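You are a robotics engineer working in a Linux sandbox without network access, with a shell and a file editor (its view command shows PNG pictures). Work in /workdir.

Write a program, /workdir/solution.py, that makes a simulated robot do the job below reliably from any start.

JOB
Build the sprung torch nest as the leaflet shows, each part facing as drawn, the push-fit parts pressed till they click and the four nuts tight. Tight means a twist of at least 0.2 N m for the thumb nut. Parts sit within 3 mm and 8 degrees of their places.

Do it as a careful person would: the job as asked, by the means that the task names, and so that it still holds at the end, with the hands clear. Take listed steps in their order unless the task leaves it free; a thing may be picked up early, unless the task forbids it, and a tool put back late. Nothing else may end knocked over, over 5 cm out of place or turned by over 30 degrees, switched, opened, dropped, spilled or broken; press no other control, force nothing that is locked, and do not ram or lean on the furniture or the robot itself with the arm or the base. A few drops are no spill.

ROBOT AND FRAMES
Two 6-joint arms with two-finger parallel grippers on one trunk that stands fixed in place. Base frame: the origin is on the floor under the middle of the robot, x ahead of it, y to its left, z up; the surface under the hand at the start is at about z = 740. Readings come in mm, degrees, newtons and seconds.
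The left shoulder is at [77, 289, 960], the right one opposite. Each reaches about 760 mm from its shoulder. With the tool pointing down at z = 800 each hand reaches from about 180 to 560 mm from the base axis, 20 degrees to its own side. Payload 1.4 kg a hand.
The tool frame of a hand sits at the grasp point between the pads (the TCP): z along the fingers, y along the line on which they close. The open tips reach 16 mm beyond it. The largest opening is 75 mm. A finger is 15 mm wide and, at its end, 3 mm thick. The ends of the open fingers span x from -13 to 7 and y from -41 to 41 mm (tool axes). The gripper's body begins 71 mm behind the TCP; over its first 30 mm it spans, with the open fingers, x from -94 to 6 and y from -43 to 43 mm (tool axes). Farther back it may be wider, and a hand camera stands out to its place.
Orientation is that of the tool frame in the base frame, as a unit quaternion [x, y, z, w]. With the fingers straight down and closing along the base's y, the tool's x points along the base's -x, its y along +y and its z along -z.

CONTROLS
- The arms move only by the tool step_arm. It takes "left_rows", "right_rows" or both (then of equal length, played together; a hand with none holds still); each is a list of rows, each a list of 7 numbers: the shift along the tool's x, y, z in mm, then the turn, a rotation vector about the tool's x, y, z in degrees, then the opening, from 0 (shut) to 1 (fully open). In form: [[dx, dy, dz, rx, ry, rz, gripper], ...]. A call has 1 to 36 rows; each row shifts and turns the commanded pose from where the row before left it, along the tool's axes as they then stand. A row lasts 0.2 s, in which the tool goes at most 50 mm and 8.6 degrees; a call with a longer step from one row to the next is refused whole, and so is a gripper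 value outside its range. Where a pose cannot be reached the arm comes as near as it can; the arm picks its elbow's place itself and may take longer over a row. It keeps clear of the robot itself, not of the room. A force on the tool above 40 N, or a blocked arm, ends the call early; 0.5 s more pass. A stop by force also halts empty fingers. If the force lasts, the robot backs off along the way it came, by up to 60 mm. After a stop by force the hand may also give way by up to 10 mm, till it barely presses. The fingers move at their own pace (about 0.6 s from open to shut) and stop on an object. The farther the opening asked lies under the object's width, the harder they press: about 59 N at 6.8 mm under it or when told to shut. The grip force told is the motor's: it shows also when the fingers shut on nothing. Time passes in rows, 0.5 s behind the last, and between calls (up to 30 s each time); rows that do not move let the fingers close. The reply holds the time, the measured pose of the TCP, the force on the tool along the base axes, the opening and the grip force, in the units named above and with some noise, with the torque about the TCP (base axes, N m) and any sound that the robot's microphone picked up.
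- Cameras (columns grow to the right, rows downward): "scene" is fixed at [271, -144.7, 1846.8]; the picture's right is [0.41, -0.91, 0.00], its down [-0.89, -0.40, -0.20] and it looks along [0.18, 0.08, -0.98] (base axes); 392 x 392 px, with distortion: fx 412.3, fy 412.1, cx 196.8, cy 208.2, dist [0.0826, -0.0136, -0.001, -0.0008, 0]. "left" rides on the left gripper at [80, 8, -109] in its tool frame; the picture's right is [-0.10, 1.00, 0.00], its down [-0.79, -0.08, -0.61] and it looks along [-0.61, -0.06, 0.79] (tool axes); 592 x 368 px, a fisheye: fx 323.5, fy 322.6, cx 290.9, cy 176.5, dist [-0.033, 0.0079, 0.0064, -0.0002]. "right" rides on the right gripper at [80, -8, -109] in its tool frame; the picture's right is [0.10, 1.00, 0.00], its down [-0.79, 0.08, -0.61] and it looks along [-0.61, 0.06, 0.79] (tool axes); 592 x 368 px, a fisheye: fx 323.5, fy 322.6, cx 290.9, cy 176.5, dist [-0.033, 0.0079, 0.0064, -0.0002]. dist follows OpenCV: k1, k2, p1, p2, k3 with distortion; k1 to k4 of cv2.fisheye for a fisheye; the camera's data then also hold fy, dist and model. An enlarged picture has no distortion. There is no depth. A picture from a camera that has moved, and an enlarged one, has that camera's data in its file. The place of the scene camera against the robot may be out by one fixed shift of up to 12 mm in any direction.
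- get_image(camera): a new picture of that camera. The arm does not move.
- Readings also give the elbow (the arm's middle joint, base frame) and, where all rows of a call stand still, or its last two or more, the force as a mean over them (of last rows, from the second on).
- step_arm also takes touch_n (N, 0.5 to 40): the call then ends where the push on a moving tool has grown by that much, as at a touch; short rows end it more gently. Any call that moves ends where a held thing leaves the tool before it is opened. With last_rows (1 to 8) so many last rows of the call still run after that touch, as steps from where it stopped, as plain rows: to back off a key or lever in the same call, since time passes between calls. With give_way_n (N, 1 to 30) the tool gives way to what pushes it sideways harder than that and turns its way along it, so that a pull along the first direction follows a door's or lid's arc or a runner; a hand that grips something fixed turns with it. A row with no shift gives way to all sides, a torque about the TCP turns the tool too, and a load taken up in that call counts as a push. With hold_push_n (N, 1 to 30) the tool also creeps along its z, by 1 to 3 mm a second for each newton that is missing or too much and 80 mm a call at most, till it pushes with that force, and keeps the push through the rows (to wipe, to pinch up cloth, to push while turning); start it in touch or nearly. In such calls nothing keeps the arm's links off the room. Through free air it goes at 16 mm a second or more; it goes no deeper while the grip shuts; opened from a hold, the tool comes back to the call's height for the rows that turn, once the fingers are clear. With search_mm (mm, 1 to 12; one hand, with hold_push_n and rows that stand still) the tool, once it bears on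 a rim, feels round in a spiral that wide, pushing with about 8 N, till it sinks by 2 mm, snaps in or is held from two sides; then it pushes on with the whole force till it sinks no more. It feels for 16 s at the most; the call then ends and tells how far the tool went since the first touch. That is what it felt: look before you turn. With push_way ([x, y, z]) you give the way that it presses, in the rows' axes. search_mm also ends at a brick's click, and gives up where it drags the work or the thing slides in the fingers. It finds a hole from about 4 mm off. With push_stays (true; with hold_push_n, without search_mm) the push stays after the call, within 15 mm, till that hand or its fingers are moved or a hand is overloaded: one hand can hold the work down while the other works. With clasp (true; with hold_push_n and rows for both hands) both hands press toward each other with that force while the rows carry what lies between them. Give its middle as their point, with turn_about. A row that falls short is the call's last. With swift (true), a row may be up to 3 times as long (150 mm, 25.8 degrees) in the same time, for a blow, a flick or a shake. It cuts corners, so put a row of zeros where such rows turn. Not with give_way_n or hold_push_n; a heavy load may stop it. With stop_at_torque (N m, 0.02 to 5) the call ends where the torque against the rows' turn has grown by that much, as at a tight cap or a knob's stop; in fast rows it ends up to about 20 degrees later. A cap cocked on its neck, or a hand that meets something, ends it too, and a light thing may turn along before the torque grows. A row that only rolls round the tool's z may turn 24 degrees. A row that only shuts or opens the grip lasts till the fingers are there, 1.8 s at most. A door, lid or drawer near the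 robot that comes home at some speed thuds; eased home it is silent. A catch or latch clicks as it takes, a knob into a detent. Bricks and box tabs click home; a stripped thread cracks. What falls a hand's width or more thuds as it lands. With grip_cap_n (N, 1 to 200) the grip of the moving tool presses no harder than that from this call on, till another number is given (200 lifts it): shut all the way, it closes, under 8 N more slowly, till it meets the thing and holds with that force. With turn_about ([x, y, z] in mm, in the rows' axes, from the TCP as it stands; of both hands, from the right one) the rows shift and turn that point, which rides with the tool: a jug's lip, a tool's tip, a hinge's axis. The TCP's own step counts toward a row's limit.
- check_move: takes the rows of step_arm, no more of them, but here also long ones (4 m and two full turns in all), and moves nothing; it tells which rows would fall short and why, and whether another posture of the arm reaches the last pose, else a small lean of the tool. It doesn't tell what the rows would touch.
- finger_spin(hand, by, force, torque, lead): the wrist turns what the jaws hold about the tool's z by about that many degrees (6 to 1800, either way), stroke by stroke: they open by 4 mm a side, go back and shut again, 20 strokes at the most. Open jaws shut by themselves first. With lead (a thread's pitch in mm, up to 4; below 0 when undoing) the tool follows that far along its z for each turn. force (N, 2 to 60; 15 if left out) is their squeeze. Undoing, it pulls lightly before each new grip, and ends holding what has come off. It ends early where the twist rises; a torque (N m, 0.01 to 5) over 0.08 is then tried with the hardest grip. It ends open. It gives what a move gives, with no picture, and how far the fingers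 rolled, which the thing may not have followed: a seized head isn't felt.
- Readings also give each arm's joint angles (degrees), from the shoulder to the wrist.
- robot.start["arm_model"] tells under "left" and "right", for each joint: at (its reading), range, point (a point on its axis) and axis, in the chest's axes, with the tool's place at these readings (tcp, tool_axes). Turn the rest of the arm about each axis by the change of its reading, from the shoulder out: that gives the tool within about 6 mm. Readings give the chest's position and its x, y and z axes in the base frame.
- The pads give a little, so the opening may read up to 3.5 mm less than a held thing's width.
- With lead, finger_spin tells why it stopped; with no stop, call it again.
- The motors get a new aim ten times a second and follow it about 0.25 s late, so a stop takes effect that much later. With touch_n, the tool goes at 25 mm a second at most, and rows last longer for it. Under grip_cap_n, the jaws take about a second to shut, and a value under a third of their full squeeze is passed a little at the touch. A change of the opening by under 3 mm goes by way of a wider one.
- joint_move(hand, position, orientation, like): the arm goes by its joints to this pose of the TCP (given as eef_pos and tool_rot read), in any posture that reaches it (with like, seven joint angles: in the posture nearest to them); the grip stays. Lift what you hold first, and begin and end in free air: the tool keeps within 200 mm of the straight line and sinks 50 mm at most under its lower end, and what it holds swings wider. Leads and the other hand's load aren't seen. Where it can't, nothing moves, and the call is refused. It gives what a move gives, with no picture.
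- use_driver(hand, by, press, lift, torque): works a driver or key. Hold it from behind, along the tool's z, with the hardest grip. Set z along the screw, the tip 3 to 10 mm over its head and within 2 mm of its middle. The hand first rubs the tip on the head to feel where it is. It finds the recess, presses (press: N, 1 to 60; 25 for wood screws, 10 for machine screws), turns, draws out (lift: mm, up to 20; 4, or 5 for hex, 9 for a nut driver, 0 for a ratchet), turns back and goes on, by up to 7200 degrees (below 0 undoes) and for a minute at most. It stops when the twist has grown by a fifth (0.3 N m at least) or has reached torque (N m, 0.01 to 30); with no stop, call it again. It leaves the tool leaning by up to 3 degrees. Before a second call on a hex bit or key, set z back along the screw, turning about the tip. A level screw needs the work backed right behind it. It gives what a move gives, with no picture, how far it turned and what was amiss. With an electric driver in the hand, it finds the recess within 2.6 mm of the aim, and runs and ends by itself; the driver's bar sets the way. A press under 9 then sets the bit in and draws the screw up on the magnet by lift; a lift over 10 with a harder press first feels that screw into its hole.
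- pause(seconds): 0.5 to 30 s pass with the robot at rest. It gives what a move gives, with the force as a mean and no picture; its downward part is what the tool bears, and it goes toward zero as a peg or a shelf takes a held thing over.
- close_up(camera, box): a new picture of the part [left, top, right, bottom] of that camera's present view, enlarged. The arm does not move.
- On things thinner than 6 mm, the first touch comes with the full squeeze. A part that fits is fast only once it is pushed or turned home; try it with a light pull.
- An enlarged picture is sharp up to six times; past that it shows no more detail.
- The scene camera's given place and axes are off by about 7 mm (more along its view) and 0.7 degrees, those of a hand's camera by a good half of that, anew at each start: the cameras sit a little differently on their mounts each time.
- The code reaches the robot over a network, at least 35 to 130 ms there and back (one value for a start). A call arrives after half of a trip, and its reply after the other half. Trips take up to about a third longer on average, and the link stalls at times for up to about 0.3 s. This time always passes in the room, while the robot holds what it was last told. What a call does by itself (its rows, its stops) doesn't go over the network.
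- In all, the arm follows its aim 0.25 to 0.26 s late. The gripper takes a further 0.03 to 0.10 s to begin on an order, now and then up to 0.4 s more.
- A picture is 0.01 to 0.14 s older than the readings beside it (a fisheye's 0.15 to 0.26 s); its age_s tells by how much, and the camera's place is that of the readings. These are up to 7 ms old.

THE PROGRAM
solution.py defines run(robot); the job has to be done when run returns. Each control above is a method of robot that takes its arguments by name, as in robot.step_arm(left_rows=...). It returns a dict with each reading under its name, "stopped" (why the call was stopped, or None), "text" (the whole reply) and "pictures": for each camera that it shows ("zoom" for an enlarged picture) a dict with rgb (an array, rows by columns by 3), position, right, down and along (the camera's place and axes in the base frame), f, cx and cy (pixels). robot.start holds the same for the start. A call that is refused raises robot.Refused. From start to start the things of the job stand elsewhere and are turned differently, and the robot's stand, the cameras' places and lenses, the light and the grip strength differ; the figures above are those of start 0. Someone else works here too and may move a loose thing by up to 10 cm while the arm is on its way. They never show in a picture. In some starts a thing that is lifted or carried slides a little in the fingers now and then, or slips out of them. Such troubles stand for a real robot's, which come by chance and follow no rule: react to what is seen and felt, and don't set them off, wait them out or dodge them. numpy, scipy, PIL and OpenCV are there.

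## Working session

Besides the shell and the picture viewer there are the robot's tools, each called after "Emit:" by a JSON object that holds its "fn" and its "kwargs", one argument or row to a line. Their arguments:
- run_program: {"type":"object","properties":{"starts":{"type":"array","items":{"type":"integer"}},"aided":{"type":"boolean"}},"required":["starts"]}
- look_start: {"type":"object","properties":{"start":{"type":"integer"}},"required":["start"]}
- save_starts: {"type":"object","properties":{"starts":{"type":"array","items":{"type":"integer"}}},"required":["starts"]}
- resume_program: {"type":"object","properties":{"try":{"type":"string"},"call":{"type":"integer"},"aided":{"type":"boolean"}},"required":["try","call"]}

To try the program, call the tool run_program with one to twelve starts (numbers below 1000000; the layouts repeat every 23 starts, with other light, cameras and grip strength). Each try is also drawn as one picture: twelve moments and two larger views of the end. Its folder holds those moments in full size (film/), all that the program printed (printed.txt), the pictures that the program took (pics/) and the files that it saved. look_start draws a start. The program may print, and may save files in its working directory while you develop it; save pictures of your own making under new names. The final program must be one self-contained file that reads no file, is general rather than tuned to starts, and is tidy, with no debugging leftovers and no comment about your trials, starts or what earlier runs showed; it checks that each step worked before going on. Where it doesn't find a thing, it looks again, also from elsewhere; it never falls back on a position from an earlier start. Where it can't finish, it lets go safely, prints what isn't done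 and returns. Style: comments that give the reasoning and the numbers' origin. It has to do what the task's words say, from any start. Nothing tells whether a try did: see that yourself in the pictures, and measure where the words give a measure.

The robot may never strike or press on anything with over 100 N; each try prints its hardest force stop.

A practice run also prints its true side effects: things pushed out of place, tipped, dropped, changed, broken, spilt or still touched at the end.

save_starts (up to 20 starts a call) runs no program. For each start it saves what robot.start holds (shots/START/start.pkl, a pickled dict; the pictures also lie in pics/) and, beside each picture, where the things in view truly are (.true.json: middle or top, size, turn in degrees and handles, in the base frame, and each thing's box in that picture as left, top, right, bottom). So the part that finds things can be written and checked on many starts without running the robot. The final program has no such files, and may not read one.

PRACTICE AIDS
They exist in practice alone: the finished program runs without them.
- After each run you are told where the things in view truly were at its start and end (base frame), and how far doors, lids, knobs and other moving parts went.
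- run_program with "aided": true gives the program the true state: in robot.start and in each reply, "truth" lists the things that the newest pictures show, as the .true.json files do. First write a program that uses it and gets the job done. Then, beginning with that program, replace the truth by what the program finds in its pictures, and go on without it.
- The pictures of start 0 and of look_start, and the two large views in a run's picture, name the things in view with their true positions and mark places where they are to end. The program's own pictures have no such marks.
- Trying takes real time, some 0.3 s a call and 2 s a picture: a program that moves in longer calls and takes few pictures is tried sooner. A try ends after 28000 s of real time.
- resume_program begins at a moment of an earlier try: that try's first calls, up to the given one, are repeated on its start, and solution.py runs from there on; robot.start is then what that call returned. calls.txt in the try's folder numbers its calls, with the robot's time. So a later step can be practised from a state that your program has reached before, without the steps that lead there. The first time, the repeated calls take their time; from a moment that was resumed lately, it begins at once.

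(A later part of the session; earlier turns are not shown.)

```bash
cd /workdir; cat src/50_arm.py src/60_world.py
```

```text
# ---------------------------------------------------------------- driving a soft arm

class Trouble(Exception):
    """A step did not work out; the message says what was seen or felt."""


class Missing(Trouble):
    """A thing is not where it was seen."""


class Slipped(Trouble):
    """The held part has left the fingers."""


def blend(A, B, s):
    """The pose at the share s of the straight way from A to B."""
    return pose(A[:3, 3] + s * (B[:3, 3] - A[:3, 3]), A[:3, :3] @ turn(s * unturn(inv(A) @ B)))


def heard(reply):
    return [line[6:].strip() for line in reply["text"].splitlines() if line.startswith("heard:")]


class Arm(Limb):
    """Each joint is a spring behind dry friction: it trails its command by a fixed angle in the
    way that it last moved, and bends under load. The commands make up for both."""
    DRAG = np.radians([0.25, 0.8, 0.5, 0.35, 0.3, 0.25])    # command less reading in slow free moves
    LEAST = np.radians([0.025, 0.03, 0.04, 0.06, 0.08, 0.15])   # turns that shift the tool by 0.25 mm
    JITTER = np.r_[[0.55] * 3, np.radians([0.1] * 3)]        # scatter of where a call ends
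    STIFF = np.array([80e3, 80e3, 80e3, 10e3, 10e3, 10e3])  # N mm a radian, from pressing on the bench
    FINE = [1, 3, 4]                                        # shoulder and wrist; the elbow moves in jerks of 4 mm
    FULL = 75.0                                             # the largest opening

    def __init__(self, robot, side, belief):
        super().__init__(side, robot.start, belief)
        self.robot, self.reply = robot, robot.start
        self.aim, self.way = self.q.copy(), np.zeros(6)
        self.trail = np.r_[np.zeros(6), self.DRAG]          # each joint's bias and drag, as learnt so far
        self.doubt = np.diag(np.r_[np.radians([0.15] * 6), 0.3 * self.DRAG] ** 2)
        self.opening = self.width = min(self.FULL, robot.start[side + "_gripper_width"])
        self.bend = np.zeros(6)                             # the part of the command that bears a load
        self.sounds = []

    def take(self, reply):
        q = self.links.solve(self.read_pose(reply))
        self.belief.fade(self, norm(q - self.q))
        self.reply, self.q, self.width = reply, q, reply[self.side + "_gripper_width"]

    def send(self, aims, openings, **options):
        """Plays joint commands, one a row; a step beyond a row's 50 mm or 8.6 degrees is split."""
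        rows, ends = [], []
        A = self.links.chain(self.aim)[0]
        for aim, opening in zip(aims, openings):
            start, step = ends[-1] if ends else self.aim, six(inv(A) @ self.links.chain(aim)[0])
            parts = math.ceil(max(norm(step[:3]) / 46, math.degrees(norm(step[3:])) / 8, 1e-9))
            for k in range(1, parts + 1):
                ends.append(start + (aim - start) * k / parts)
                B = self.links.chain(ends[-1])[0]
                step, A = six(inv(A) @ B), B
                rows.append([*step[:3].tolist(), *np.degrees(step[3:]).tolist(), float(opening) / self.FULL])
        for i in range(0, len(rows), 36):
            reply = self.robot.step_arm(**{self.side + "_rows": rows[i:i + 36]}, **options)
            self.aim, self.opening = ends[i:i + 36][-1], rows[i:i + 36][-1][6] * self.FULL
            self.take(reply)
            self.sounds += heard(reply)
            if reply["stopped"]:
                self.aim, self.bend = self.q.copy(), np.zeros(6)
                raise Trouble(reply["stopped"])
            if "out of reach" in reply["text"]:
                # The command stays where the arm got to, which only the reading tells.
                self.aim, self.bend = self.q + self.trail[:6] + self.way * self.trail[6:], np.zeros(6)
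                raise Trouble(f"the {self.side} arm fell short")

    def commands(self, path, force=(0, 0, 0), torque=(0, 0, 0), start=None):
        """Commands that lead the joints along a path, while the tool comes to exert a force and torque."""
        aims, last, aim = [], (self.q if start is None else start).copy(), self.aim - self.bend
        bend = self.links.chain(path[-1])[1].T @ np.r_[force, torque] / self.STIFF
        for k, q in enumerate(path, 1):
            goes = np.abs(q - last) > self.LEAST
            self.way = np.where(goes, np.sign(q - last), self.way)
            aim = np.where(goes, q + self.trail[:6] + self.way * self.trail[6:], aim)
            last = np.where(goes, q, last)
            aims.append(aim + self.bend + (bend - self.bend) * k / len(path))
        self.bend = bend
        return aims

    def follow(self, path, opening=None, **load):
        """Moves through joint readings, one a row, while pressing on something."""
        aims = self.commands(path, **load)
        self.send(aims, [self.opening if opening is None else opening] * len(aims))

    def glide(self, path, opening=None):
        """The same in free air, where the joints' trailing is learnt anew. They are left in the middle
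        of their friction, so that none of them lets go later."""
        before, aims = self.q, self.commands(path)
        aims += [aims[-1], aims[-1], path[-1] + self.trail[:6]]
        self.send(aims, [self.opening if opening is None else opening] * len(aims))
        self.learn_trail(aims[-2], before, np.vstack([before, path])[-5:][0])
        self.way = np.zeros(6)

    def learn_trail(self, aim, before, recent):
        """A Kalman step from the joints that were sliding when the move ended."""
        self.doubt[:6, :6] += np.diag((0.2 * self.DRAG) ** 2) * min(1, 0.1 + norm(self.q - before))
        slid = (self.q - recent) * self.way > 3 * self.LEAST
        H = np.c_[np.eye(6), np.diag(self.way)][slid]
        spread = np.linalg.pinv(self.links.chain(self.q)[1])[slid] * self.JITTER
        noise = spread @ spread.T + np.diag((0.15 * self.DRAG[slid]) ** 2)
        gain = self.doubt @ H.T @ np.linalg.inv(H @ self.doubt @ H.T + noise)
        self.trail += gain @ ((aim - self.q)[slid] - H @ self.trail)
        self.doubt -= gain @ H @ self.doubt

    def creep(self, turns, forces):
        """Turns only the fine joints, from where they stand, while pressing down with these forces.
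        A joint that has been still for three rows rests in the middle of its friction."""
        steps = np.zeros((len(turns), 6))
        steps[:, self.FINE] = turns
        moves = np.sign(np.diff(steps, axis=0, prepend=0))
        for k in (1, 2):
            moves[1:] = np.where(moves[1:] == 0, moves[:-1], moves[1:])
        bends = -np.outer(forces, self.links.chain(self.q)[1][2] / self.STIFF)
        self.way, self.bend = moves[-1], bends[-1]
        self.send(self.q + steps + self.trail[:6] + moves * self.trail[6:] + bends, [self.opening] * len(steps))

    def peck(self, P, mouth, sway, force):
        """Sets the point P down just short of mouth, wipes it outward with about 1 N and a sway to
        both sides, so that it drops in where it passes the mouth, and presses it on with force."""
        rates, out = self.rates(P)[:, self.FINE], unit((P - self.links.foot) * [1, 1, 0])
        down = np.array([-1 / rates[2, 0], 0, 0])           # a millimetre of the shoulder's arc
        land = np.linalg.solve(rates, mouth - 1.5 * out - P)
        clear = min(land[0] / down[0], P[2] - mouth[2])
        lift = max(5, 4 - clear) if clear < 2.5 else 0
        aimed, borne = land * [0, 1, 1] - lift * down, land + 4 * down
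        turns = [*np.linspace(0 * down, -lift * down, 4)[[1, 2, 3, 3] if lift else []]]
        turns += [*np.linspace(-lift * down, aimed, 3)[[1, 2, 2]], *np.linspace(aimed, borne, 3 + int((borne - aimed)[0] / down[0] / 2.2))[1:]]
        k = np.arange(1, 29)[:, None]
        wipe = out * 3 * np.minimum(k / 20, 1) + np.cross(UP, out) * sway * np.sin(k * math.pi / 4) - UP * np.maximum(k / 28, (k - 18) / 2.5)
        turns += [*(borne + np.linalg.solve(rates, wipe.T).T)]
        self.creep(turns, force * np.clip(np.arange(-len(turns), 0) / 7 + 1.2, 0, 1))

    def press(self, P, force):
        """Presses the point P down, a little along the fingers, which spares the soft wrist.
        False, with nothing done, if a joint would bend by over 8 degrees: at 10 the robot calls it blocked."""
        way = unit(0.6 * self.tool()[:3, 2] - UP)
        arm = P - self.tool()[:3, 3]
        if np.abs(self.rates(P).T @ way * force / self.STIFF).max() > math.radians(8):
            return False
        self.follow([self.q] * 4, force=force * way, torque=np.cross(arm, force * way))
        return True

    def rates(self, P):
        """How a point of the room that rides with the tool moves with each joint, mm a radian."""
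        J = self.links.chain(self.q)[1]
        return J[:3] + np.cross(J[3:].T, P - self.tool()[:3, 3]).T

    def line(self, goal, pace, start=None):
        """Joints along the straight way of the tool to goal, pace mm a row."""
        start = self.tool() if start is None else start
        step = six(inv(start) @ goal)
        n = math.ceil(max(norm(step[:3]), 300 * norm(step[3:]), 1e-9) / pace)
        return self.joints(np.array([blend(start, goal, k / n) for k in range(1, n + 1)]))

    def miss(self, goal):
        """How far the tool is from goal, with half a finger's length of leverage on its turn."""
        step = six(inv(self.tool()) @ goal)
        return norm(step[:3]) + 30 * norm(step[3:])

    def set_opening(self, opening):
        self.send([self.aim], [opening])

    def ease(self):
        """Takes the load off the joints where they stand, so that the hand won't jump when it lets go."""
        self.bend, self.way = np.zeros(6), np.zeros(6)
        self.send([self.q + self.trail[:6]], [self.opening])
# ---------------------------------------------------------------- the bench, and plans to move things on it

class Thing:
    """A part. Its pose T is in the frame of its host: None for the room, else the base or the plate."""

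    def __init__(self, kind, T):
        self.kind, self.T, self.host = kind, T, None
        self.looked_at = False          # till then its place is rough and its facing unknown


class Leg:
    """One carry: the arm, its pose in the part's frame, the opening that the part takes up, the turn
    that the closing fingers give the part, and its pose at the end, in its host's frame if this is the last."""

    def __init__(self, arm, grasp, width, skew, end, last):
        self.arm, self.grasp, self.width, self.skew, self.end, self.last = arm, grasp, width, skew, end, last


def parking(side):
    """High beside the shoulder, where a resting hand is out of the other's way."""
    return pose((300, 270 if side == "left" else -270, 990), attitude(0, 8))


def excess(x, scale):
    return (np.maximum(x, 0) / scale) ** 2


class Bench:
    PLAY_OPEN, PLAY_RELEASE = 6.0, 3.5      # mm between a pad and the part, before a grasp and after it
    HOVER = 22.0                            # mm above a grasp from where the part is looked at

    def __init__(self, arms, belief):
        self.arms, self.belief = arms, belief
        self.things, self.strangers = [], []
        self.fence = None

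    def frame(self, host):
        return np.eye(4) if host is None else self.belief.base() if host == "base" else self.where(host)

    def where(self, thing):
        return self.frame(thing.host) @ thing.T

    def loose(self, kind):
        return [t for t in self.things if t.kind is kind and t.host is None]

    def standing(self, skip=None):
        """Shape and pose of everything on the bench."""
        return [(BASE, self.belief.base())] + [(t.kind.shape, self.where(t)) for t in self.things + self.strangers if t is not skip]

    def fence_in(self):
        """Walls and other people's things lie outside the outline of the kit and the shoulders."""
        P = [arm.links.foot[:2] for arm in self.arms]
        for shape, T in [(BASE, self.belief.base())] + [(t.kind.shape, self.where(t)) for t in self.things]:
            P += list(apply(T, np.vstack(shape.skins)[::5])[:, :2])
        self.fence = ConvexHull(np.array(P)).equations.astype(np.float32)

    def beyond(self, P):
        return (P[..., :2] @ self.fence[:, :2].T + self.fence[:, 2]).max(-1)

    def gaps(self, P, skip=None, far=30.0):
        """Each point's distance from the bench and from what stands on it, up to far. Things count as
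        solid down to the bench, so the way straight up from a free place is free too."""
        flat = P.reshape(-1, 3)
        gap = np.minimum(flat[:, 2] - TABLE, far)
        for shape, T in self.standing(skip):
            prisms = np.array(shape.prisms)
            extent = (np.hypot(np.abs(prisms[:, 0]) + prisms[:, 2], np.abs(prisms[:, 1]) + prisms[:, 3]) + prisms[:, 4]).max() + far
            near = np.flatnonzero(flat[:, 2] < T[2, 3] + prisms[:, 5].max() + far)
            near = near[(np.abs(flat[near, :2] - T[:2, 3]) < extent).all(1)]
            X, Y, Z = apply(inv(T), flat[near]).T
            for x, y, hx, hy, r, top in prisms:
                aside = np.hypot(np.maximum(np.abs(X - x) - hx, 0), np.maximum(np.abs(Y - y) - hy, 0)) - r
                gap[near] = np.minimum(gap[near], np.hypot(np.maximum(aside, 0), np.maximum(Z - top, 0)))
        return gap.reshape(P.shape[:-1])

    def strain(self, arm, poses):
        """A cost for each tool pose from the arm's posture alone; infinite where it can't be taken."""
        q = arm.joints(poses)
        room, angles = Links.room(q), np.degrees(q)
        # A straight elbow places poorly, and the calibration holds best with the wrist near its middle.
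        cost = 1.5 * excess(12 - room, 12) + 3 * excess(50 - angles[..., 2], 40)
        cost += excess(np.abs(angles[..., 4]), 70) + excess(np.abs(angles[..., 5]), 150)
        other = parking("right" if arm.side == "left" else "left")[:2, 3]
        for point in ((0, 0, 0, 1), (80, 0, -109, 1), (-44, 0, -240, 1)):      # TCP, camera, wrist
            p = poses @ np.array(point)
            room = np.minimum(room, np.minimum(p[..., 0] - 185, np.linalg.norm(p[..., :2] - other, axis=-1) - 170))
        return np.where(room > 0, cost, np.inf)

    def crowding(self, poses, opening, skip):
        """A cost for each of a list of tool poses from how near the hand comes to things."""
        points = hand_points(opening)
        P = points @ poses[:, :3, :3].transpose(0, 2, 1).astype(np.float32) + poses[:, None, :3, 3].astype(np.float32)
        # The fingertips are placed to a millimetre or two, the rest of the hand is known less well.
        need = np.minimum(10, 0.06 * np.linalg.norm(points - PINCH, axis=1))
        spare = (self.gaps(P, skip, 18) - need).min(1)
        cost = 2 * excess(7 - spare, 7) + excess(self.beyond(P[:, ::7]).max(1) - 15, 12)
        return np.where(spare > -0.5, cost, np.inf)

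    def options(self, kind, T, rise, wanted=True, play=None, skip=None):
        """The cost of every wanted grasp [arm, tilt, heading] of a part at T, from which the hand also has
        to rise by so much. With play, the hand's room among the things counts too."""
        poses = T @ kind.grasps
        high = poses.copy()
        high[..., 2, 3] += rise
        cost = np.array([np.maximum(self.strain(arm, poses), self.strain(arm, high)) for arm in self.arms])
        cost = np.where(wanted, cost + excess(TILTS - 25, 30)[:, None] + excess(10 - TILTS, 20)[:, None], np.inf)
        widths = np.where(np.isnan(kind.widths), np.nanmin(kind.widths), kind.widths)
        for width in np.unique(widths) if play else ():
            pick = np.isfinite(cost).any(0) & (widths == width)
            if pick.any():
                cost[:, pick] += self.crowding(poses[pick], min(Arm.FULL, width + 2 * play), skip)
        return cost

    def plan(self, thing, seat, host, spin_cost=0):
        """The next carry that brings a loose thing to its seat: straight there if one grasp suits both
        ends well, else to a free spot where it can be taken anew, turned or by the other arm."""
        kind, free = thing.kind, not (thing.kind.faced and thing.looked_at)
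        allowed = np.isfinite(kind.widths) | free
        # Where the arm can't square up to a far box, the closing fingers turn the box to suit them.
        for skew in (0,) if kind.round or free else (0, 12, -12, 24, -24, 35, -35):
            play = self.PLAY_OPEN + kind.radius * math.sin(math.radians(abs(skew))) * (kind is not PLATE) / 2
            take = self.options(kind, thing.T @ pose(yaw=skew), self.HOVER, allowed, play, thing)
            if take.min() < 9:
                break
        if kind in (PLATE, SENSOR):     # their lengthwise grasps are the less sure
            take = take + 3 * (HEADINGS % 180 == 0) * (not free)
        give = self.options(kind, self.frame(host) @ seat, kind.depth + 15, allowed, self.PLAY_RELEASE, thing) + spin_cost
        direct = take + (give.min(2, keepdims=True) if free else give)
        a, t, h = np.unravel_index(direct.argmin(), direct.shape)
        twist = HEADINGS[give[a, t].argmin()] - HEADINGS[h] if free else 0
        cost, choice = direct.min(), (a, t, h, seat @ pose(yaw=twist), True)
        detour = 3.0                    # a second grasp costs time and is one more chance of a slip
        if np.isfinite(take.min()) and cost > take.min() + give.min() + detour:
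            staged, first = self.stage(thing, take, give, free)
            if staged + detour < cost:
                cost, choice = staged, first
        if not np.isfinite(cost):
            raise Trouble(f"no hand can bring the {kind.name} to its place")
        a, t, h, end, last = choice
        return Leg(self.arms[a], kind.grasps[t, h], kind.widths[h] if np.isfinite(kind.widths[h]) else np.nanmax(kind.widths), skew, end, last)

    def stage(self, thing, take, give, free):
        """The best carry to a free spot, with the cost of both carries."""
        kind = thing.kind
        ends = [c.min(2, keepdims=True) + 0 * HEADINGS if free else c for c in (take, give)]

        def both_legs(there):
            return (ends[0] + there).min() + (ends[1] + there).min()

        grid = np.array([(x, y, TABLE) for x in range(300, 580, 25) for y in range(-350, 351, 25)], float)
        spots = []
        for p, room in zip(grid, self.elbow_room(grid, thing)):
            if room > min(kind.radius, 50) + 12:
                there = self.options(kind, pose(p), self.HOVER)
                cramped = excess(kind.radius + 60 - room, 40) + norm(p - thing.T[:3, 3]) / 1000
                spots += [(both_legs(np.roll(there, -k, 2)) + cramped, cramped, p, k) for k in range(1 if free else len(HEADINGS))]
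        best, tried = (np.inf, None), 0
        for rough, cramped, p, k in sorted(spots, key=lambda s: s[0]):
            if rough >= best[0] or tried >= (25 if best[1] else 150):
                break
            T = pose(p, yaw=HEADINGS[k])
            if self.elbow_room(apply(T, kind.shape.edges[::12, :3]), thing).min() < 12:
                continue
            tried += 1
            there = self.options(kind, T, self.HOVER, np.isfinite(ends).any(0), self.PLAY_OPEN, thing)
            if both_legs(there) + cramped < best[0]:
                a, t, h = np.unravel_index((ends[0] + there).argmin(), there.shape)
                first = take[a, t].argmin() if free else h
                best = both_legs(there) + cramped, (a, t, first, T @ pose(yaw=HEADINGS[h] - HEADINGS[first]), False)
        return best

    def elbow_room(self, P, skip):
        """How far each point lies, seen from above, from the other things and inside the fence."""
        room = -self.beyond(P) + 15
        for shape, T in self.standing(skip):
            X, Y, _ = apply(inv(T), P).T
            for x, y, hx, hy, r, _ in shape.prisms:
                room = np.minimum(room, np.hypot(np.maximum(np.abs(X - x) - hx, 0), np.maximum(np.abs(Y - y) - hy, 0)) - r)
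        return room

    def route(self, arm, goal, opening, held=None, grip=None):
        """Joints, one set a row, that take the hand up, across at the lowest clear height and down to goal."""
        points = hand_points(opening)
        if held:
            r, steps = held.kind.radius, np.linspace(-1, 1, 3 + int(held.kind.radius / 5))
            disc = [(r * x, r * y, z) for x in steps for y in steps for z in (0, held.kind.height) if math.hypot(x, y) <= 1]
            points = np.vstack([points, apply(grip, disc)])
        start, last = arm.tool(), arm.joints(goal[None])[0]
        if Links.room(last) < -2:
            raise Trouble(f"a pose is out of the {arm.side} arm's reach")
        for z in np.arange(min(start[2, 3], goal[2, 3]), TABLE + 330, 15):
            tops = [shifted(T, UP * max(0, z - T[2, 3])) for T in (start, goal)]
            a, b = np.clip(arm.joints(np.array(tops)), Links.LOW, Links.HIGH)
            way = max(norm(tops[1][:3, 3] - tops[0][:3, 3]), 330 * np.abs(b - a).max())
            poses = np.array([arm.tool(q) for q in np.linspace(a, b, 2 + int(way / 12))])
            # The arm cuts corners and sags on the way: it needs up to 20 mm more room between the ends.
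            ends = np.minimum(np.arange(len(poses)), np.arange(len(poses))[::-1])
            if self.fence is None or (self.gaps(np.array([apply(T, points) for T in poses]), held).min(1) >= np.minimum(20, 4 + 5 * ends)).all():
                break
        up = np.clip(arm.line(tops[0], 18), Links.LOW - 0.05, Links.HIGH + 0.05) if tops[0][2, 3] > start[2, 3] + 1 else np.zeros((0, 6))
        down = np.clip(arm.line(goal, 18, tops[1]), Links.LOW - 0.05, Links.HIGH + 0.05) if tops[1][2, 3] > goal[2, 3] + 1 else last[None]
        s = np.linspace(0, 1, 3 + int(way / 32))[1:, None]
        return np.vstack([up, a + (b - a) * (s + s * s * (3 - 2 * s)) / 2, down])
```

```bash
cd /workdir; cat src/70_see.py
```

```text
# ---------------------------------------------------------------- finding things

def likeness(hues, hue):
    """How well colours match a part's, 0 to 1. A colour is given against the bench's as the
    logarithms of red over green, of blue over green, and of green."""
    red, blue, bright = np.moveaxis(hues, -1, 0)
    if hue is None:                     # white: 0.06 redder than the mint bench, and no darker
        return np.clip((red - 0.02) / 0.025, 0, 1) * np.clip((bright + 0.25) / 0.2, 0, 1) * (red < 0.2) * (blue > -0.08)
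    off = np.abs(wrap(np.degrees(np.arctan2(blue, red)) - hue))
    band = 7 if -90 < hue < -60 else 14         # brass and yellow lie only 10 degrees apart
    return np.clip((np.hypot(red, blue) - 0.12) / 0.15, 0, 1) * np.clip(2 - 2 * off / band, 0, 1)


def bareness(hues):
    return np.clip((0.05 - hues[..., 0]) / 0.02, 0, 1) * (np.hypot(hues[..., 0], hues[..., 1]) < 0.1)


def log_colours(view):
    L = np.log(view.rgb + 8)
    return np.dstack([L[..., 0] - L[..., 1], L[..., 2] - L[..., 1], L[..., 1]])


class Shot:
    """A hand camera's whole picture, with the posture in which it was taken."""

    def __init__(self, arm, pic):
        self.arm, self.q, self.view = arm, arm.q.copy(), View(pic)
        self.fingers = gripper_shape(arm.width), inv(arm.mount())
        self.hidden = self.view.silhouette(*self.fingers, 5)

    def camera(self, x=None):
        return self.arm.tool(self.q, x) @ self.arm.mount(x)

    def read(self, P, image):
        """An image's values where these points of the room show, and which of them do show."""
        Y = apply(inv(self.camera()), P)
        u = self.view.pixel(Y)
        shown = self.view.inside(u) & (Y[..., 2] > 20) & (View.sample(self.hidden.astype(np.uint8), u) == 0)
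        return View.sample(image, u), shown

    def shows(self, shape, T):
        """The share of a thing's edges that lie in the picture and not behind the hand."""
        return self.read(apply(T, shape.edges[::20, :3]), self.view.rgb)[1].mean()

    def hues(self):
        """Colours against the bench's, which fills most of the space in front of the robot.
        Brightness is taken against the bench nearby, as lamps and shadows vary it."""
        hues = log_colours(self.view)
        values, shown = self.read(plane(300, 700, -300, 300, 12, 0), hues)
        hues -= np.median(values[shown], 0)
        bare = ((np.hypot(hues[..., 0], hues[..., 1]) < 0.05) & (hues[..., 2] > -0.5)).astype(np.float32)
        hues[..., 2] -= cv2.GaussianBlur(hues[..., 2] * bare, (0, 0), 15) / (cv2.GaussianBlur(bare, (0, 0), 15) + 0.01)
        return hues

    def search(self, shape, T, span, cover=(), scales=(1,), best=2):
        """The best fit of a large thing that may be far from T."""
        fits, cover = [], [self.fingers] + [(s, inv(self.camera()) @ W) for s, W in cover]
        for scale in scales:
            start = inv(self.camera()) @ T
            start[:3, 3] *= scale
            fits += [refine([self.view], shape, S, [30, 30, 30, 6, 6, 6], cover, 8) for S in slide(self.view, shape, start, span, cover, best)]
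        return max(fits, key=lambda f: f.share)


def plane(x0, x1, y0, y1, step, height):
    X, Y = np.meshgrid(np.arange(x0, x1, step), np.arange(y0, y1, step), indexing="ij")
    return np.stack([X, Y, np.full(X.shape, TABLE + height)], -1)


class Map:
    """The bench from above as a set of pictures shows it, as far as the arms reach."""
    CELL = 4.0
    AREA = (200, 840, -540, 440, CELL)

    def __init__(self, shots):
        self.shots, self.grid = shots, plane(*self.AREA, 0)
        self.hues, self.layers = [s.hues() for s in shots], {}

    def hide(self, shape, T):
        """What lies behind a large thing is unknown, not absent."""
        for shot in self.shots:
            shot.hidden |= shot.view.silhouette(shape, inv(shot.camera()) @ T, 2)
        self.layers = {}

    def layer(self, height, measure):
        """The mean of a measure of colour over the pictures that show each cell; near ones count more."""
        if height not in self.layers:
            P = self.grid + UP * height
            reads = [s.read(P, hues) for s, hues in zip(self.shots, self.hues)]
            self.layers[height] = [(values, shown * 300 ** 2 / ((P - s.camera()[:3, 3]) ** 2).sum(-1))
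                                   for s, (values, shown) in zip(self.shots, reads)]
        seen = self.layers[height]
        return (sum(measure(values) * w for values, w in seen) / (sum(w for _, w in seen) + 0.15)).astype(np.float32)

    def mean_over(self, layer, inside):
        """The layer's mean over the region inside(x, y) round each cell."""
        k = np.arange(-38, 39) * self.CELL
        region = inside(*np.meshgrid(k, k, indexing="ij")).astype(np.float32)
        return cv2.filter2D(layer, -1, region / region.sum(), borderType=cv2.BORDER_CONSTANT)

    @staticmethod
    def peaks(score, apart, most):
        tops = np.argwhere(score >= cv2.dilate(score, np.ones((apart, apart))))
        return sorted(map(tuple, tops), key=lambda k: -score[k])[:most]

    def slabs(self, most):
        """Likely poses of the base and the plate: dark oblongs with bright bench round them."""
        dark = self.layer(8, lambda hues: np.clip(-(hues[..., 2] + 0.35) / 0.15, -1, 1))
        yaws, scores = np.arange(0, 180, 6), []
        for yaw in np.radians(yaws):
            def out(x, y):
                return np.maximum(np.abs(x * math.cos(yaw) + y * math.sin(yaw)) - 105, np.abs(y * math.cos(yaw) - x * math.sin(yaw)) - 50)
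            scores.append(self.mean_over(dark, lambda x, y: out(x, y) < 0) - self.mean_over(dark, lambda x, y: np.abs(out(x, y) - 24) < 12))
        scores = np.array(scores)
        return [pose(self.grid[k], yaw=yaws[scores[(slice(None), *k)].argmax()]) for k in self.peaks(scores.max(0), 19, most)]

    def candidates(self, kind):
        """Likely places of a small part, best first: its colour stands there at all its heights,
        has bare bench round it and has the part's outline."""
        r = min(kind.radius, np.nanmin(kind.widths) / 2 + 2)
        inner = r - 7 if kind is RING else 0
        heights = {TUBE: (12, 22, 55, 95), BUSH: (12,), SWITCH: (6, 12)}.get(kind, [z for z in (6, 12, 22) if z < kind.height])
        layers = [self.layer(z, lambda hues: likeness(hues, kind.hue)) for z in heights]
        score = np.min([self.mean_over(m, lambda x, y: (np.hypot(x, y) >= inner) & (np.hypot(x, y) <= r)) for m in layers], 0)
        alike, bare, known = (self.mean_over(m, lambda x, y: np.abs(np.hypot(x, y) - kind.radius - 16) < 8)
                              for m in (layers[0], self.layer(6, bareness), self.layer(6, lambda hues: 1)))
        score = (score - alike * (1.5 if kind is BUSH else 0.5)) * np.clip((bare / (known + 0.01) - 0.2) / 0.35, 0, 1)
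        # Caps and washers of another kit have the springs' colours, but match their outline by 0.64 at most.
        least = {RED: 0.68, BLUE: 0.68, RING: 0.6, TUBE: 0.38, BUSH: 0.48}.get(kind, 0.3)
        found = [(self.overlap(kind, pose(self.grid[k])), k) for k in self.peaks(score, 1 + 2 * int(kind.radius / 3), len(kind.seats) + 4)
                 if score[k] > (0.45 if kind.hue is None else 0.18)]
        log(kind.name, [(round(float(m), 2), round(float(score[k]), 2), self.grid[k][:2]) for m, k in found])  #D
        return [pose(self.grid[k]) for match, k in sorted(found, key=lambda c: -c[0] ** 2 * score[c[1]]) if match > least]

    def overlap(self, kind, T):
        """How well a part's outline matches in the best three pictures that show it: the intersection
        over the union with its colour or, for the tube, which is as white as the walls, its edges."""
        scores = []
        for shot, hues in zip(self.shots, self.hues):
            S = inv(shot.camera()) @ T
            mask = shot.view.silhouette(kind.shape, S)
            if mask.sum() < 60 or (mask & shot.hidden).sum() > 0.25 * mask.sum():
                continue
            if kind is TUBE:
                near = slide(shot.view, kind.shape, S, 8, [shot.fingers])[0]
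                fit = refine([shot.view], kind.shape, near, [8, 8, 2, 1, 1, 0.1], [shot.fingers], 4, S)
                scores.append(fit.share * shot.shows(kind.shape, T))
                continue
            x, y, w, h = cv2.boundingRect(mask.astype(np.uint8))
            window = np.s_[max(0, y - 7):y + h + 7, max(0, x - 7):x + w + 7]
            colour = ((likeness(hues[window], kind.hue) > 0.4) & ~shot.hidden[window]).astype(np.float32)
            common = cv2.matchTemplate(colour, mask[y:y + h, x:x + w].astype(np.float32), cv2.TM_CCORR).max()
            scores.append(common / (mask.sum() + colour.sum() - common))
        return float(np.mean(sorted(scores)[-3:])) if scores else 0.3


class Eyes:
    # Viewpoints for the left hand (place, heading, tilt), mirrored for the right. They stay 190 mm over
    # the bench and no farther out than the shoulders, as nothing is known yet of walls or tall things.
    TOUR = [((300, 240, 950), 0, 3), ((480, 240, 965), 0, 15), ((430, 170, 930), -45, 25), ((490, 60, 965), -15, 22), ((330, 50, 950), -15, 8)]
    DETOUR = [((275, 110, 930), -15, -8), ((400, 130, 930), 45, 8), ((510, 150, 930), 25, 20), ((515, 240, 930), -15, 14),
              ((420, 270, 935), -30, 0), ((330, 250, 930), -70, 0)]

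    def __init__(self, robot, arms, bench, go):
        self.robot, self.arms, self.bench, self.belief, self.go = robot, arms, bench, bench.belief, go
        self.lens = {arm: View(robot.start["pictures"][arm.side]) for arm in arms}

    def shot(self, arm):
        return Shot(arm, self.robot.get_image(camera=arm.side)["pictures"][arm.side])

    def zoom(self, arm, P, margin):
        """An enlarged picture of these points of the room; 100 pixels give the most detail there is."""
        lens = self.lens[arm]
        u = lens.pixel(apply(inv(arm.camera()), P))
        side = int(np.clip(np.ptp(u, axis=0).max() + 2 * margin, 100, lens.size[1]))
        left, top = np.clip((u.min(0) + u.max(0) - side) / 2, 0, lens.size - side).astype(int).tolist()
        return View(self.robot.close_up(camera=arm.side, box=[left, top, left + side, top + side])["pictures"]["zoom"])

    def cover(self, arm, skip=None, held=None, grip=None):
        """What may stand in front of a thing, in the camera's frame."""
        C = inv(arm.camera())
        others = [(shape, C @ T) for shape, T in self.bench.standing(held) if shape is not skip[0] or norm(T - skip[1]) > 1e-6]
        others = [(shape, T) for shape, T in others if norm(T[:3, 3]) < norm((C @ skip[1])[:3, 3]) + 130]
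        return others + [(gripper_shape(arm.width), inv(arm.mount()))] + ([(held.kind.shape, inv(arm.mount()) @ grip)] if held else [])

    def tour(self, views):
        shots = []
        for arm, side in zip(self.arms, (1, -1)):
            for (x, y, z), heading, tilt in views:
                self.go(arm, pose((x, side * y, z), attitude(side * heading, tilt)), arm.FULL)
                shots.append(self.shot(arm))
        return shots

    def survey(self):
        """Calibrates both arms and finds the kit."""
        for arm in self.arms:
            view, fingers, T = self.lens[arm], gripper_shape(arm.width), inv(arm.mount())
            fits = [refine([view], fingers, S, [5, 5, 5, 0.3, 0.3, 0.3], (), 8, T) for S in slide(view, fingers, T, 35, (), 4)]
            self.belief.learn(lambda x: inv(arm.mount(x)), max(fits, key=lambda f: f.share))
        shots = self.tour(self.TOUR)
        if not self.calibrate(shots):
            shots += self.tour(self.DETOUR)
            if not self.calibrate(shots):
                raise Trouble("the nest base is not to be seen")
        self.find_front(shots)
        if not self.take_stock(shots):
            self.take_stock(shots + self.tour(self.DETOUR))

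    def survey_again(self):
        """Finds the loose parts anew, after one of them was not where it had been."""
        shots = self.tour(self.TOUR)
        self.bench.things[:] = [t for t in self.bench.things if t.host]
        if not self.take_stock(shots):
            self.take_stock(shots + self.tour(self.DETOUR))

    def learn_base(self, shot, fit, gate=40.0):
        return self.belief.learn(lambda x: inv(shot.camera(x)) @ self.belief.base(x), fit, gate)

    def calibrate(self, shots):
        """The base is a known shape on a level bench: each picture of it tells how that arm errs."""
        starts = []
        for arm in self.arms:
            own = [s for s in shots if s.arm is arm]
            tries = [(s, s.search(BASE, T, 40, scales=(0.93, 1, 1.07), best=1)) for T in Map(own).slabs(2)
                     for s in sorted(own, key=lambda s: -s.shows(BASE, T))[:2]]
            starts.append(max(tries, key=lambda t: t[1].share * t[0].shows(BASE, t[0].camera() @ t[1].T)))
        log('first fits', [f.share for _, f in starts])  #D
        if min(fit.share for _, fit in starts) < 0.6:           # the plate matches the base's edges by 0.45
            return False
        self.belief.put_base(starts[0][0].camera() @ starts[0][1].T, Belief.LOOSE)
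        for first, fit in starts:
            if abs(wrap(yaw_of(first.camera() @ fit.T) - yaw_of(self.belief.base()))) > 90:
                fit = first.search(BASE, first.camera() @ fit.T @ pose(yaw=180), 4, best=1)
            self.learn_base(first, fit)
            for shot in sorted((s for s in shots if s.arm is first.arm and s is not first), key=lambda s: -s.shows(BASE, self.belief.base())):
                self.belief.fade(shot.arm, math.inf)
                if shot.shows(BASE, self.belief.base()) > 0.6:
                    fit = shot.search(BASE, self.belief.base(), 25)
                    if fit.share > 0.55:
                        self.learn_base(shot, fit)
                    log('  base', shot.arm.side, round(fit.share, 2), round(self.belief.surprise))  #D
            self.belief.fade(first.arm, math.inf)
        return True

    def find_front(self, shots):
        """The front is the long side with the white label in its middle."""
        scores = []
        for B in (self.belief.base(), self.belief.base() @ pose(yaw=180)):
            ratios = []
            for shot in shots:
                eye = apply(inv(B), shot.camera()[:3, 3]) - [0, -52, 8]
                values, shown = shot.read(apply(B, [(x, -52, z) for x in np.linspace(-80, 80, 41) for z in (5, 8, 11)]), shot.view.tint[..., 0].copy())
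                if -eye[1] > 0.25 * norm(eye) and shown.mean() > 0.9:
                    values = values.reshape(41, 3).max(1)
                    ratios.append(np.median(values[15:26]) / np.median(np.r_[values[:8], values[-8:]]))
            scores.append(max(ratios) if ratios else 1.4)       # a side not seen may well be the one
        log('front', scores)  #D
        if scores[1] > scores[0]:
            self.belief.x[50] += math.pi

    def find_plate(self, chart):
        fits = []
        for T in chart.slabs(3):
            if norm(T[:3, 3] - self.belief.base()[:3, 3]) > 80:
                for shot in sorted(chart.shots, key=lambda s: -s.shows(PLATE.shape, T) / norm(s.camera()[:3, 3] - T[:3, 3]) ** 0.5)[:2]:
                    fits += [(shot, shot.search(PLATE.shape, T @ pose(yaw=a), 12, best=1)) for a in (0, 180)]
        shot, fit = max(fits, key=lambda f: f[1].share, default=(None, Fit(None)))
        if fit.share < 0.45:
            return []
        W = shot.camera() @ fit.T
        return [pose((*W[:2, 3], TABLE), yaw=yaw_of(W) + (0 if big_boss_side(shot.view, fit.T) > 0 else 180))]

    def take_stock(self, shots):
        """Enters the parts that these pictures show and that aren't known yet. True if none is missing."""
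        chart, things = Map(shots), self.bench.things
        for shape, T in self.bench.standing():
            chart.hide(shape, T)
        for kind in (PLATE, TUBE, RING, SENSOR, SWITCH, BUFFER, RED, BLUE, NUT, BUSH):      # large ones hide small ones
            missing = len(kind.seats) - sum(t.kind is kind for t in things)
            for T in [] if not missing else self.find_plate(chart) if kind is PLATE else chart.candidates(kind):
                if missing and self.bench.gaps(T[None, :3, 3] + UP * 12)[0] > 8:
                    things.append(Thing(kind, T))
                    things[-1].looked_at = kind is PLATE
                    missing -= 1
                    if kind.radius > 19:
                        chart.hide(kind.shape, T)
        self.bench.fence_in()
        log('stock', [(t.kind.name, t.T[:2, 3]) for t in things])  #D
        return len(things) == sum(len(kind.seats) for kind in LEAFLET)

    def locate(self, arm, thing):
        """Measures a loose thing that the hand hovers over. False if it isn't where it should be."""
        kind, C = thing.kind, arm.camera()
        prior, cover = inv(C) @ thing.T, self.cover(arm, (kind.shape, thing.T))
        rough = 1 if not thing.looked_at else 0.5
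        if kind is PLATE:
            view = self.shot(arm).view
        else:
            view = self.zoom(arm, apply(thing.T, np.vstack(kind.shape.skins)), 36 * rough)
        span = 32 * rough * view.focal[0] / View.BARE
        starts = []
        for yaw in range(0, 360, 15) if kind in (SWITCH, SENSOR) and not thing.looked_at else (0,):
            for scale in (0.95, 1, 1.05) if kind.round and not thing.looked_at else (1,):
                T = prior @ pose(yaw=yaw)
                T[:3, 3] *= scale
                starts += [(S, score, T) for S, score in slide(view, kind.shape, T, span, cover[-1:], 1, True, 18)]
        slack = [15, 15, 3, 1, 1, 10 if kind in (SWITCH, SENSOR, PLATE) else 0.1]
        fits = [refine([view], kind.shape, S, slack, cover, 4, pose(prior[:3, 3], T[:3, :3])) for S, _, T in sorted(starts, key=lambda s: -s[1])[:8]]
        fit = max(fits, key=lambda f: f.share)
        W = C @ fit.T
        log('locate', kind.name, np.array([f.share for f in fits]), W[:3, 3] - thing.T[:3, 3], 'z', round(W[2, 3] - TABLE, 1), 'yaw', round(yaw_of(W)), 'lean', round(lean_of(W), 1))  #D
        show('locate', view, [(kind.shape, fit.T, cover)], dict(kind=kind.name, C=C, prior=prior, T=fit.T, width=arm.width, mount=arm.mount()))  #D
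        if fit.share < 0.4:
            return False
        thing.T = pose(W[:3, 3], yaw=yaw_of(W) if kind in (SWITCH, SENSOR, PLATE) else yaw_of(thing.T))
        thing.looked_at = True
        return True

    def in_hand(self, arm, thing, grip, views=None, touching=False):
        """Where the held thing sits in the tool's frame; it may have slid between the pads."""
        kind, M = thing.kind, inv(arm.mount())
        views = views or [self.shot(arm).view if kind is PLATE else self.zoom(arm, apply(arm.tool() @ grip, np.vstack(kind.shape.skins)), 12)]
        cover = [(gripper_shape(arm.width), M)]
        starts, zoom = [M @ grip], views[0].focal[0] / View.BARE
        for scale in (0.97, 1, 1.03):
            starts += slide(views[0], kind.shape, pose(scale * starts[0][:3, 3], starts[0][:3, :3]), 9 * zoom, cover, 2, steps=14)
        # The part stood upright when it was grasped, which tells its turn better than a grazing view does.
        slack = [3, 3, 3, 1, 1, 1] if kind is PLATE else [3, 3, 3, 0.5, 0.5, 0.5]
        fits = [refine(views, kind.shape, S, slack, cover, 2, starts[0]) for S in starts]
        fit = max(fits, key=lambda f: f.share - 0.012 * norm((f.T - starts[0])[:3, 3]))
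        # A socket's edges spoil the measure of distance, so the old one stands unless the part has slid.
        ray = unit(starts[0][:3, 3])
        if touching and norm(np.cross(ray, fit.T[:3, 3])) < 1.2:
            fit.T[:3, 3] *= norm(starts[0][:3, 3]) / norm(fit.T[:3, 3])
        log('in hand', kind.name, round(fit.share, 2), mmdeg(inv(grip) @ inv(M) @ fit.T))  #D
        show('hand', views[0], [(kind.shape, fit.T, cover)], dict(kind=kind.name, C=arm.camera(), prior=M @ grip, T=fit.T, width=arm.width, mount=arm.mount()))  #D
        return inv(M) @ fit.T if fit.share > 0.35 else None

    def sight(self, arm, host, spot, held=None, grip=None, touching=False):
        """Measures the base, or the plate on it, from where the hand is, with a close look at spot.
        Gives the held thing's pose in the tool's frame."""
        shot, W = self.shot(arm), self.bench.frame(host)
        shape = BASE if host == "base" else host.kind.shape
        P = apply(W, spot)
        if held and held.kind is not PLATE:
            skin = np.vstack(held.kind.shape.skins)
            P = np.vstack([P, apply(arm.tool() @ grip, skin[skin[:, 2] < 40])])
        views = [self.zoom(arm, P, 12), shot.view]
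        if held:
            grip = self.in_hand(arm, held, grip, views if held.kind.radius > 19 else views[:1], touching)
            if grip is None:
                raise Slipped(f"the {held.kind.name} is not between the fingers")
        cover, prior = self.cover(arm, (shape, W), held, grip), inv(arm.camera()) @ W
        starts = [prior] + slide(shot.view, shape, prior, 14, cover, 1)
        fit = max((refine(views[1:], shape, S, [6, 6, 4, 1.5, 1.5, 1.5], cover, 10, prior) for S in starts), key=lambda f: f.share)
        fit = refine(views, shape, fit.T, [6, 6, 4, 1.5, 1.5, 1.5], cover, 1.2, prior)
        log('sight', round(fit.share, 2), mmdeg(inv(prior) @ fit.T))  #D
        show('sight', views[1], [(shape, fit.T, cover)], dict(T=fit.T)); show('sightz', views[0], [(shape, fit.T, cover)])  #D
        if fit.share < 0.4:
            raise Trouble("the nest is not where it was")
        if host == "base":
            self.belief.loosen(0.3, 0.1)
            self.learn_base(shot, fit, math.inf)
            log('  surprise', round(self.belief.surprise), mmdeg(inv(inv(arm.camera()) @ self.belief.base()) @ fit.T))  #D
        else:
            host.T = inv(self.belief.base()) @ arm.camera() @ fit.T
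        return grip


def big_boss_side(view, T):
    """Positive if the plate's wider boss is at +x of its pose T: only it is bright 19.5 mm from its middle."""
    a = np.linspace(0, 2 * math.pi, 24, endpoint=False)
    ring = np.c_[19.5 * np.cos(a), 19.5 * np.sin(a), np.full(24, 16.5)]
    right, left = (View.sample(view.tint, view.pixel(apply(T, ring + [x, 0, 0])))[:, 0] for x in (52, -52))
    return np.percentile(right, 30) - np.percentile(left, 30)
```

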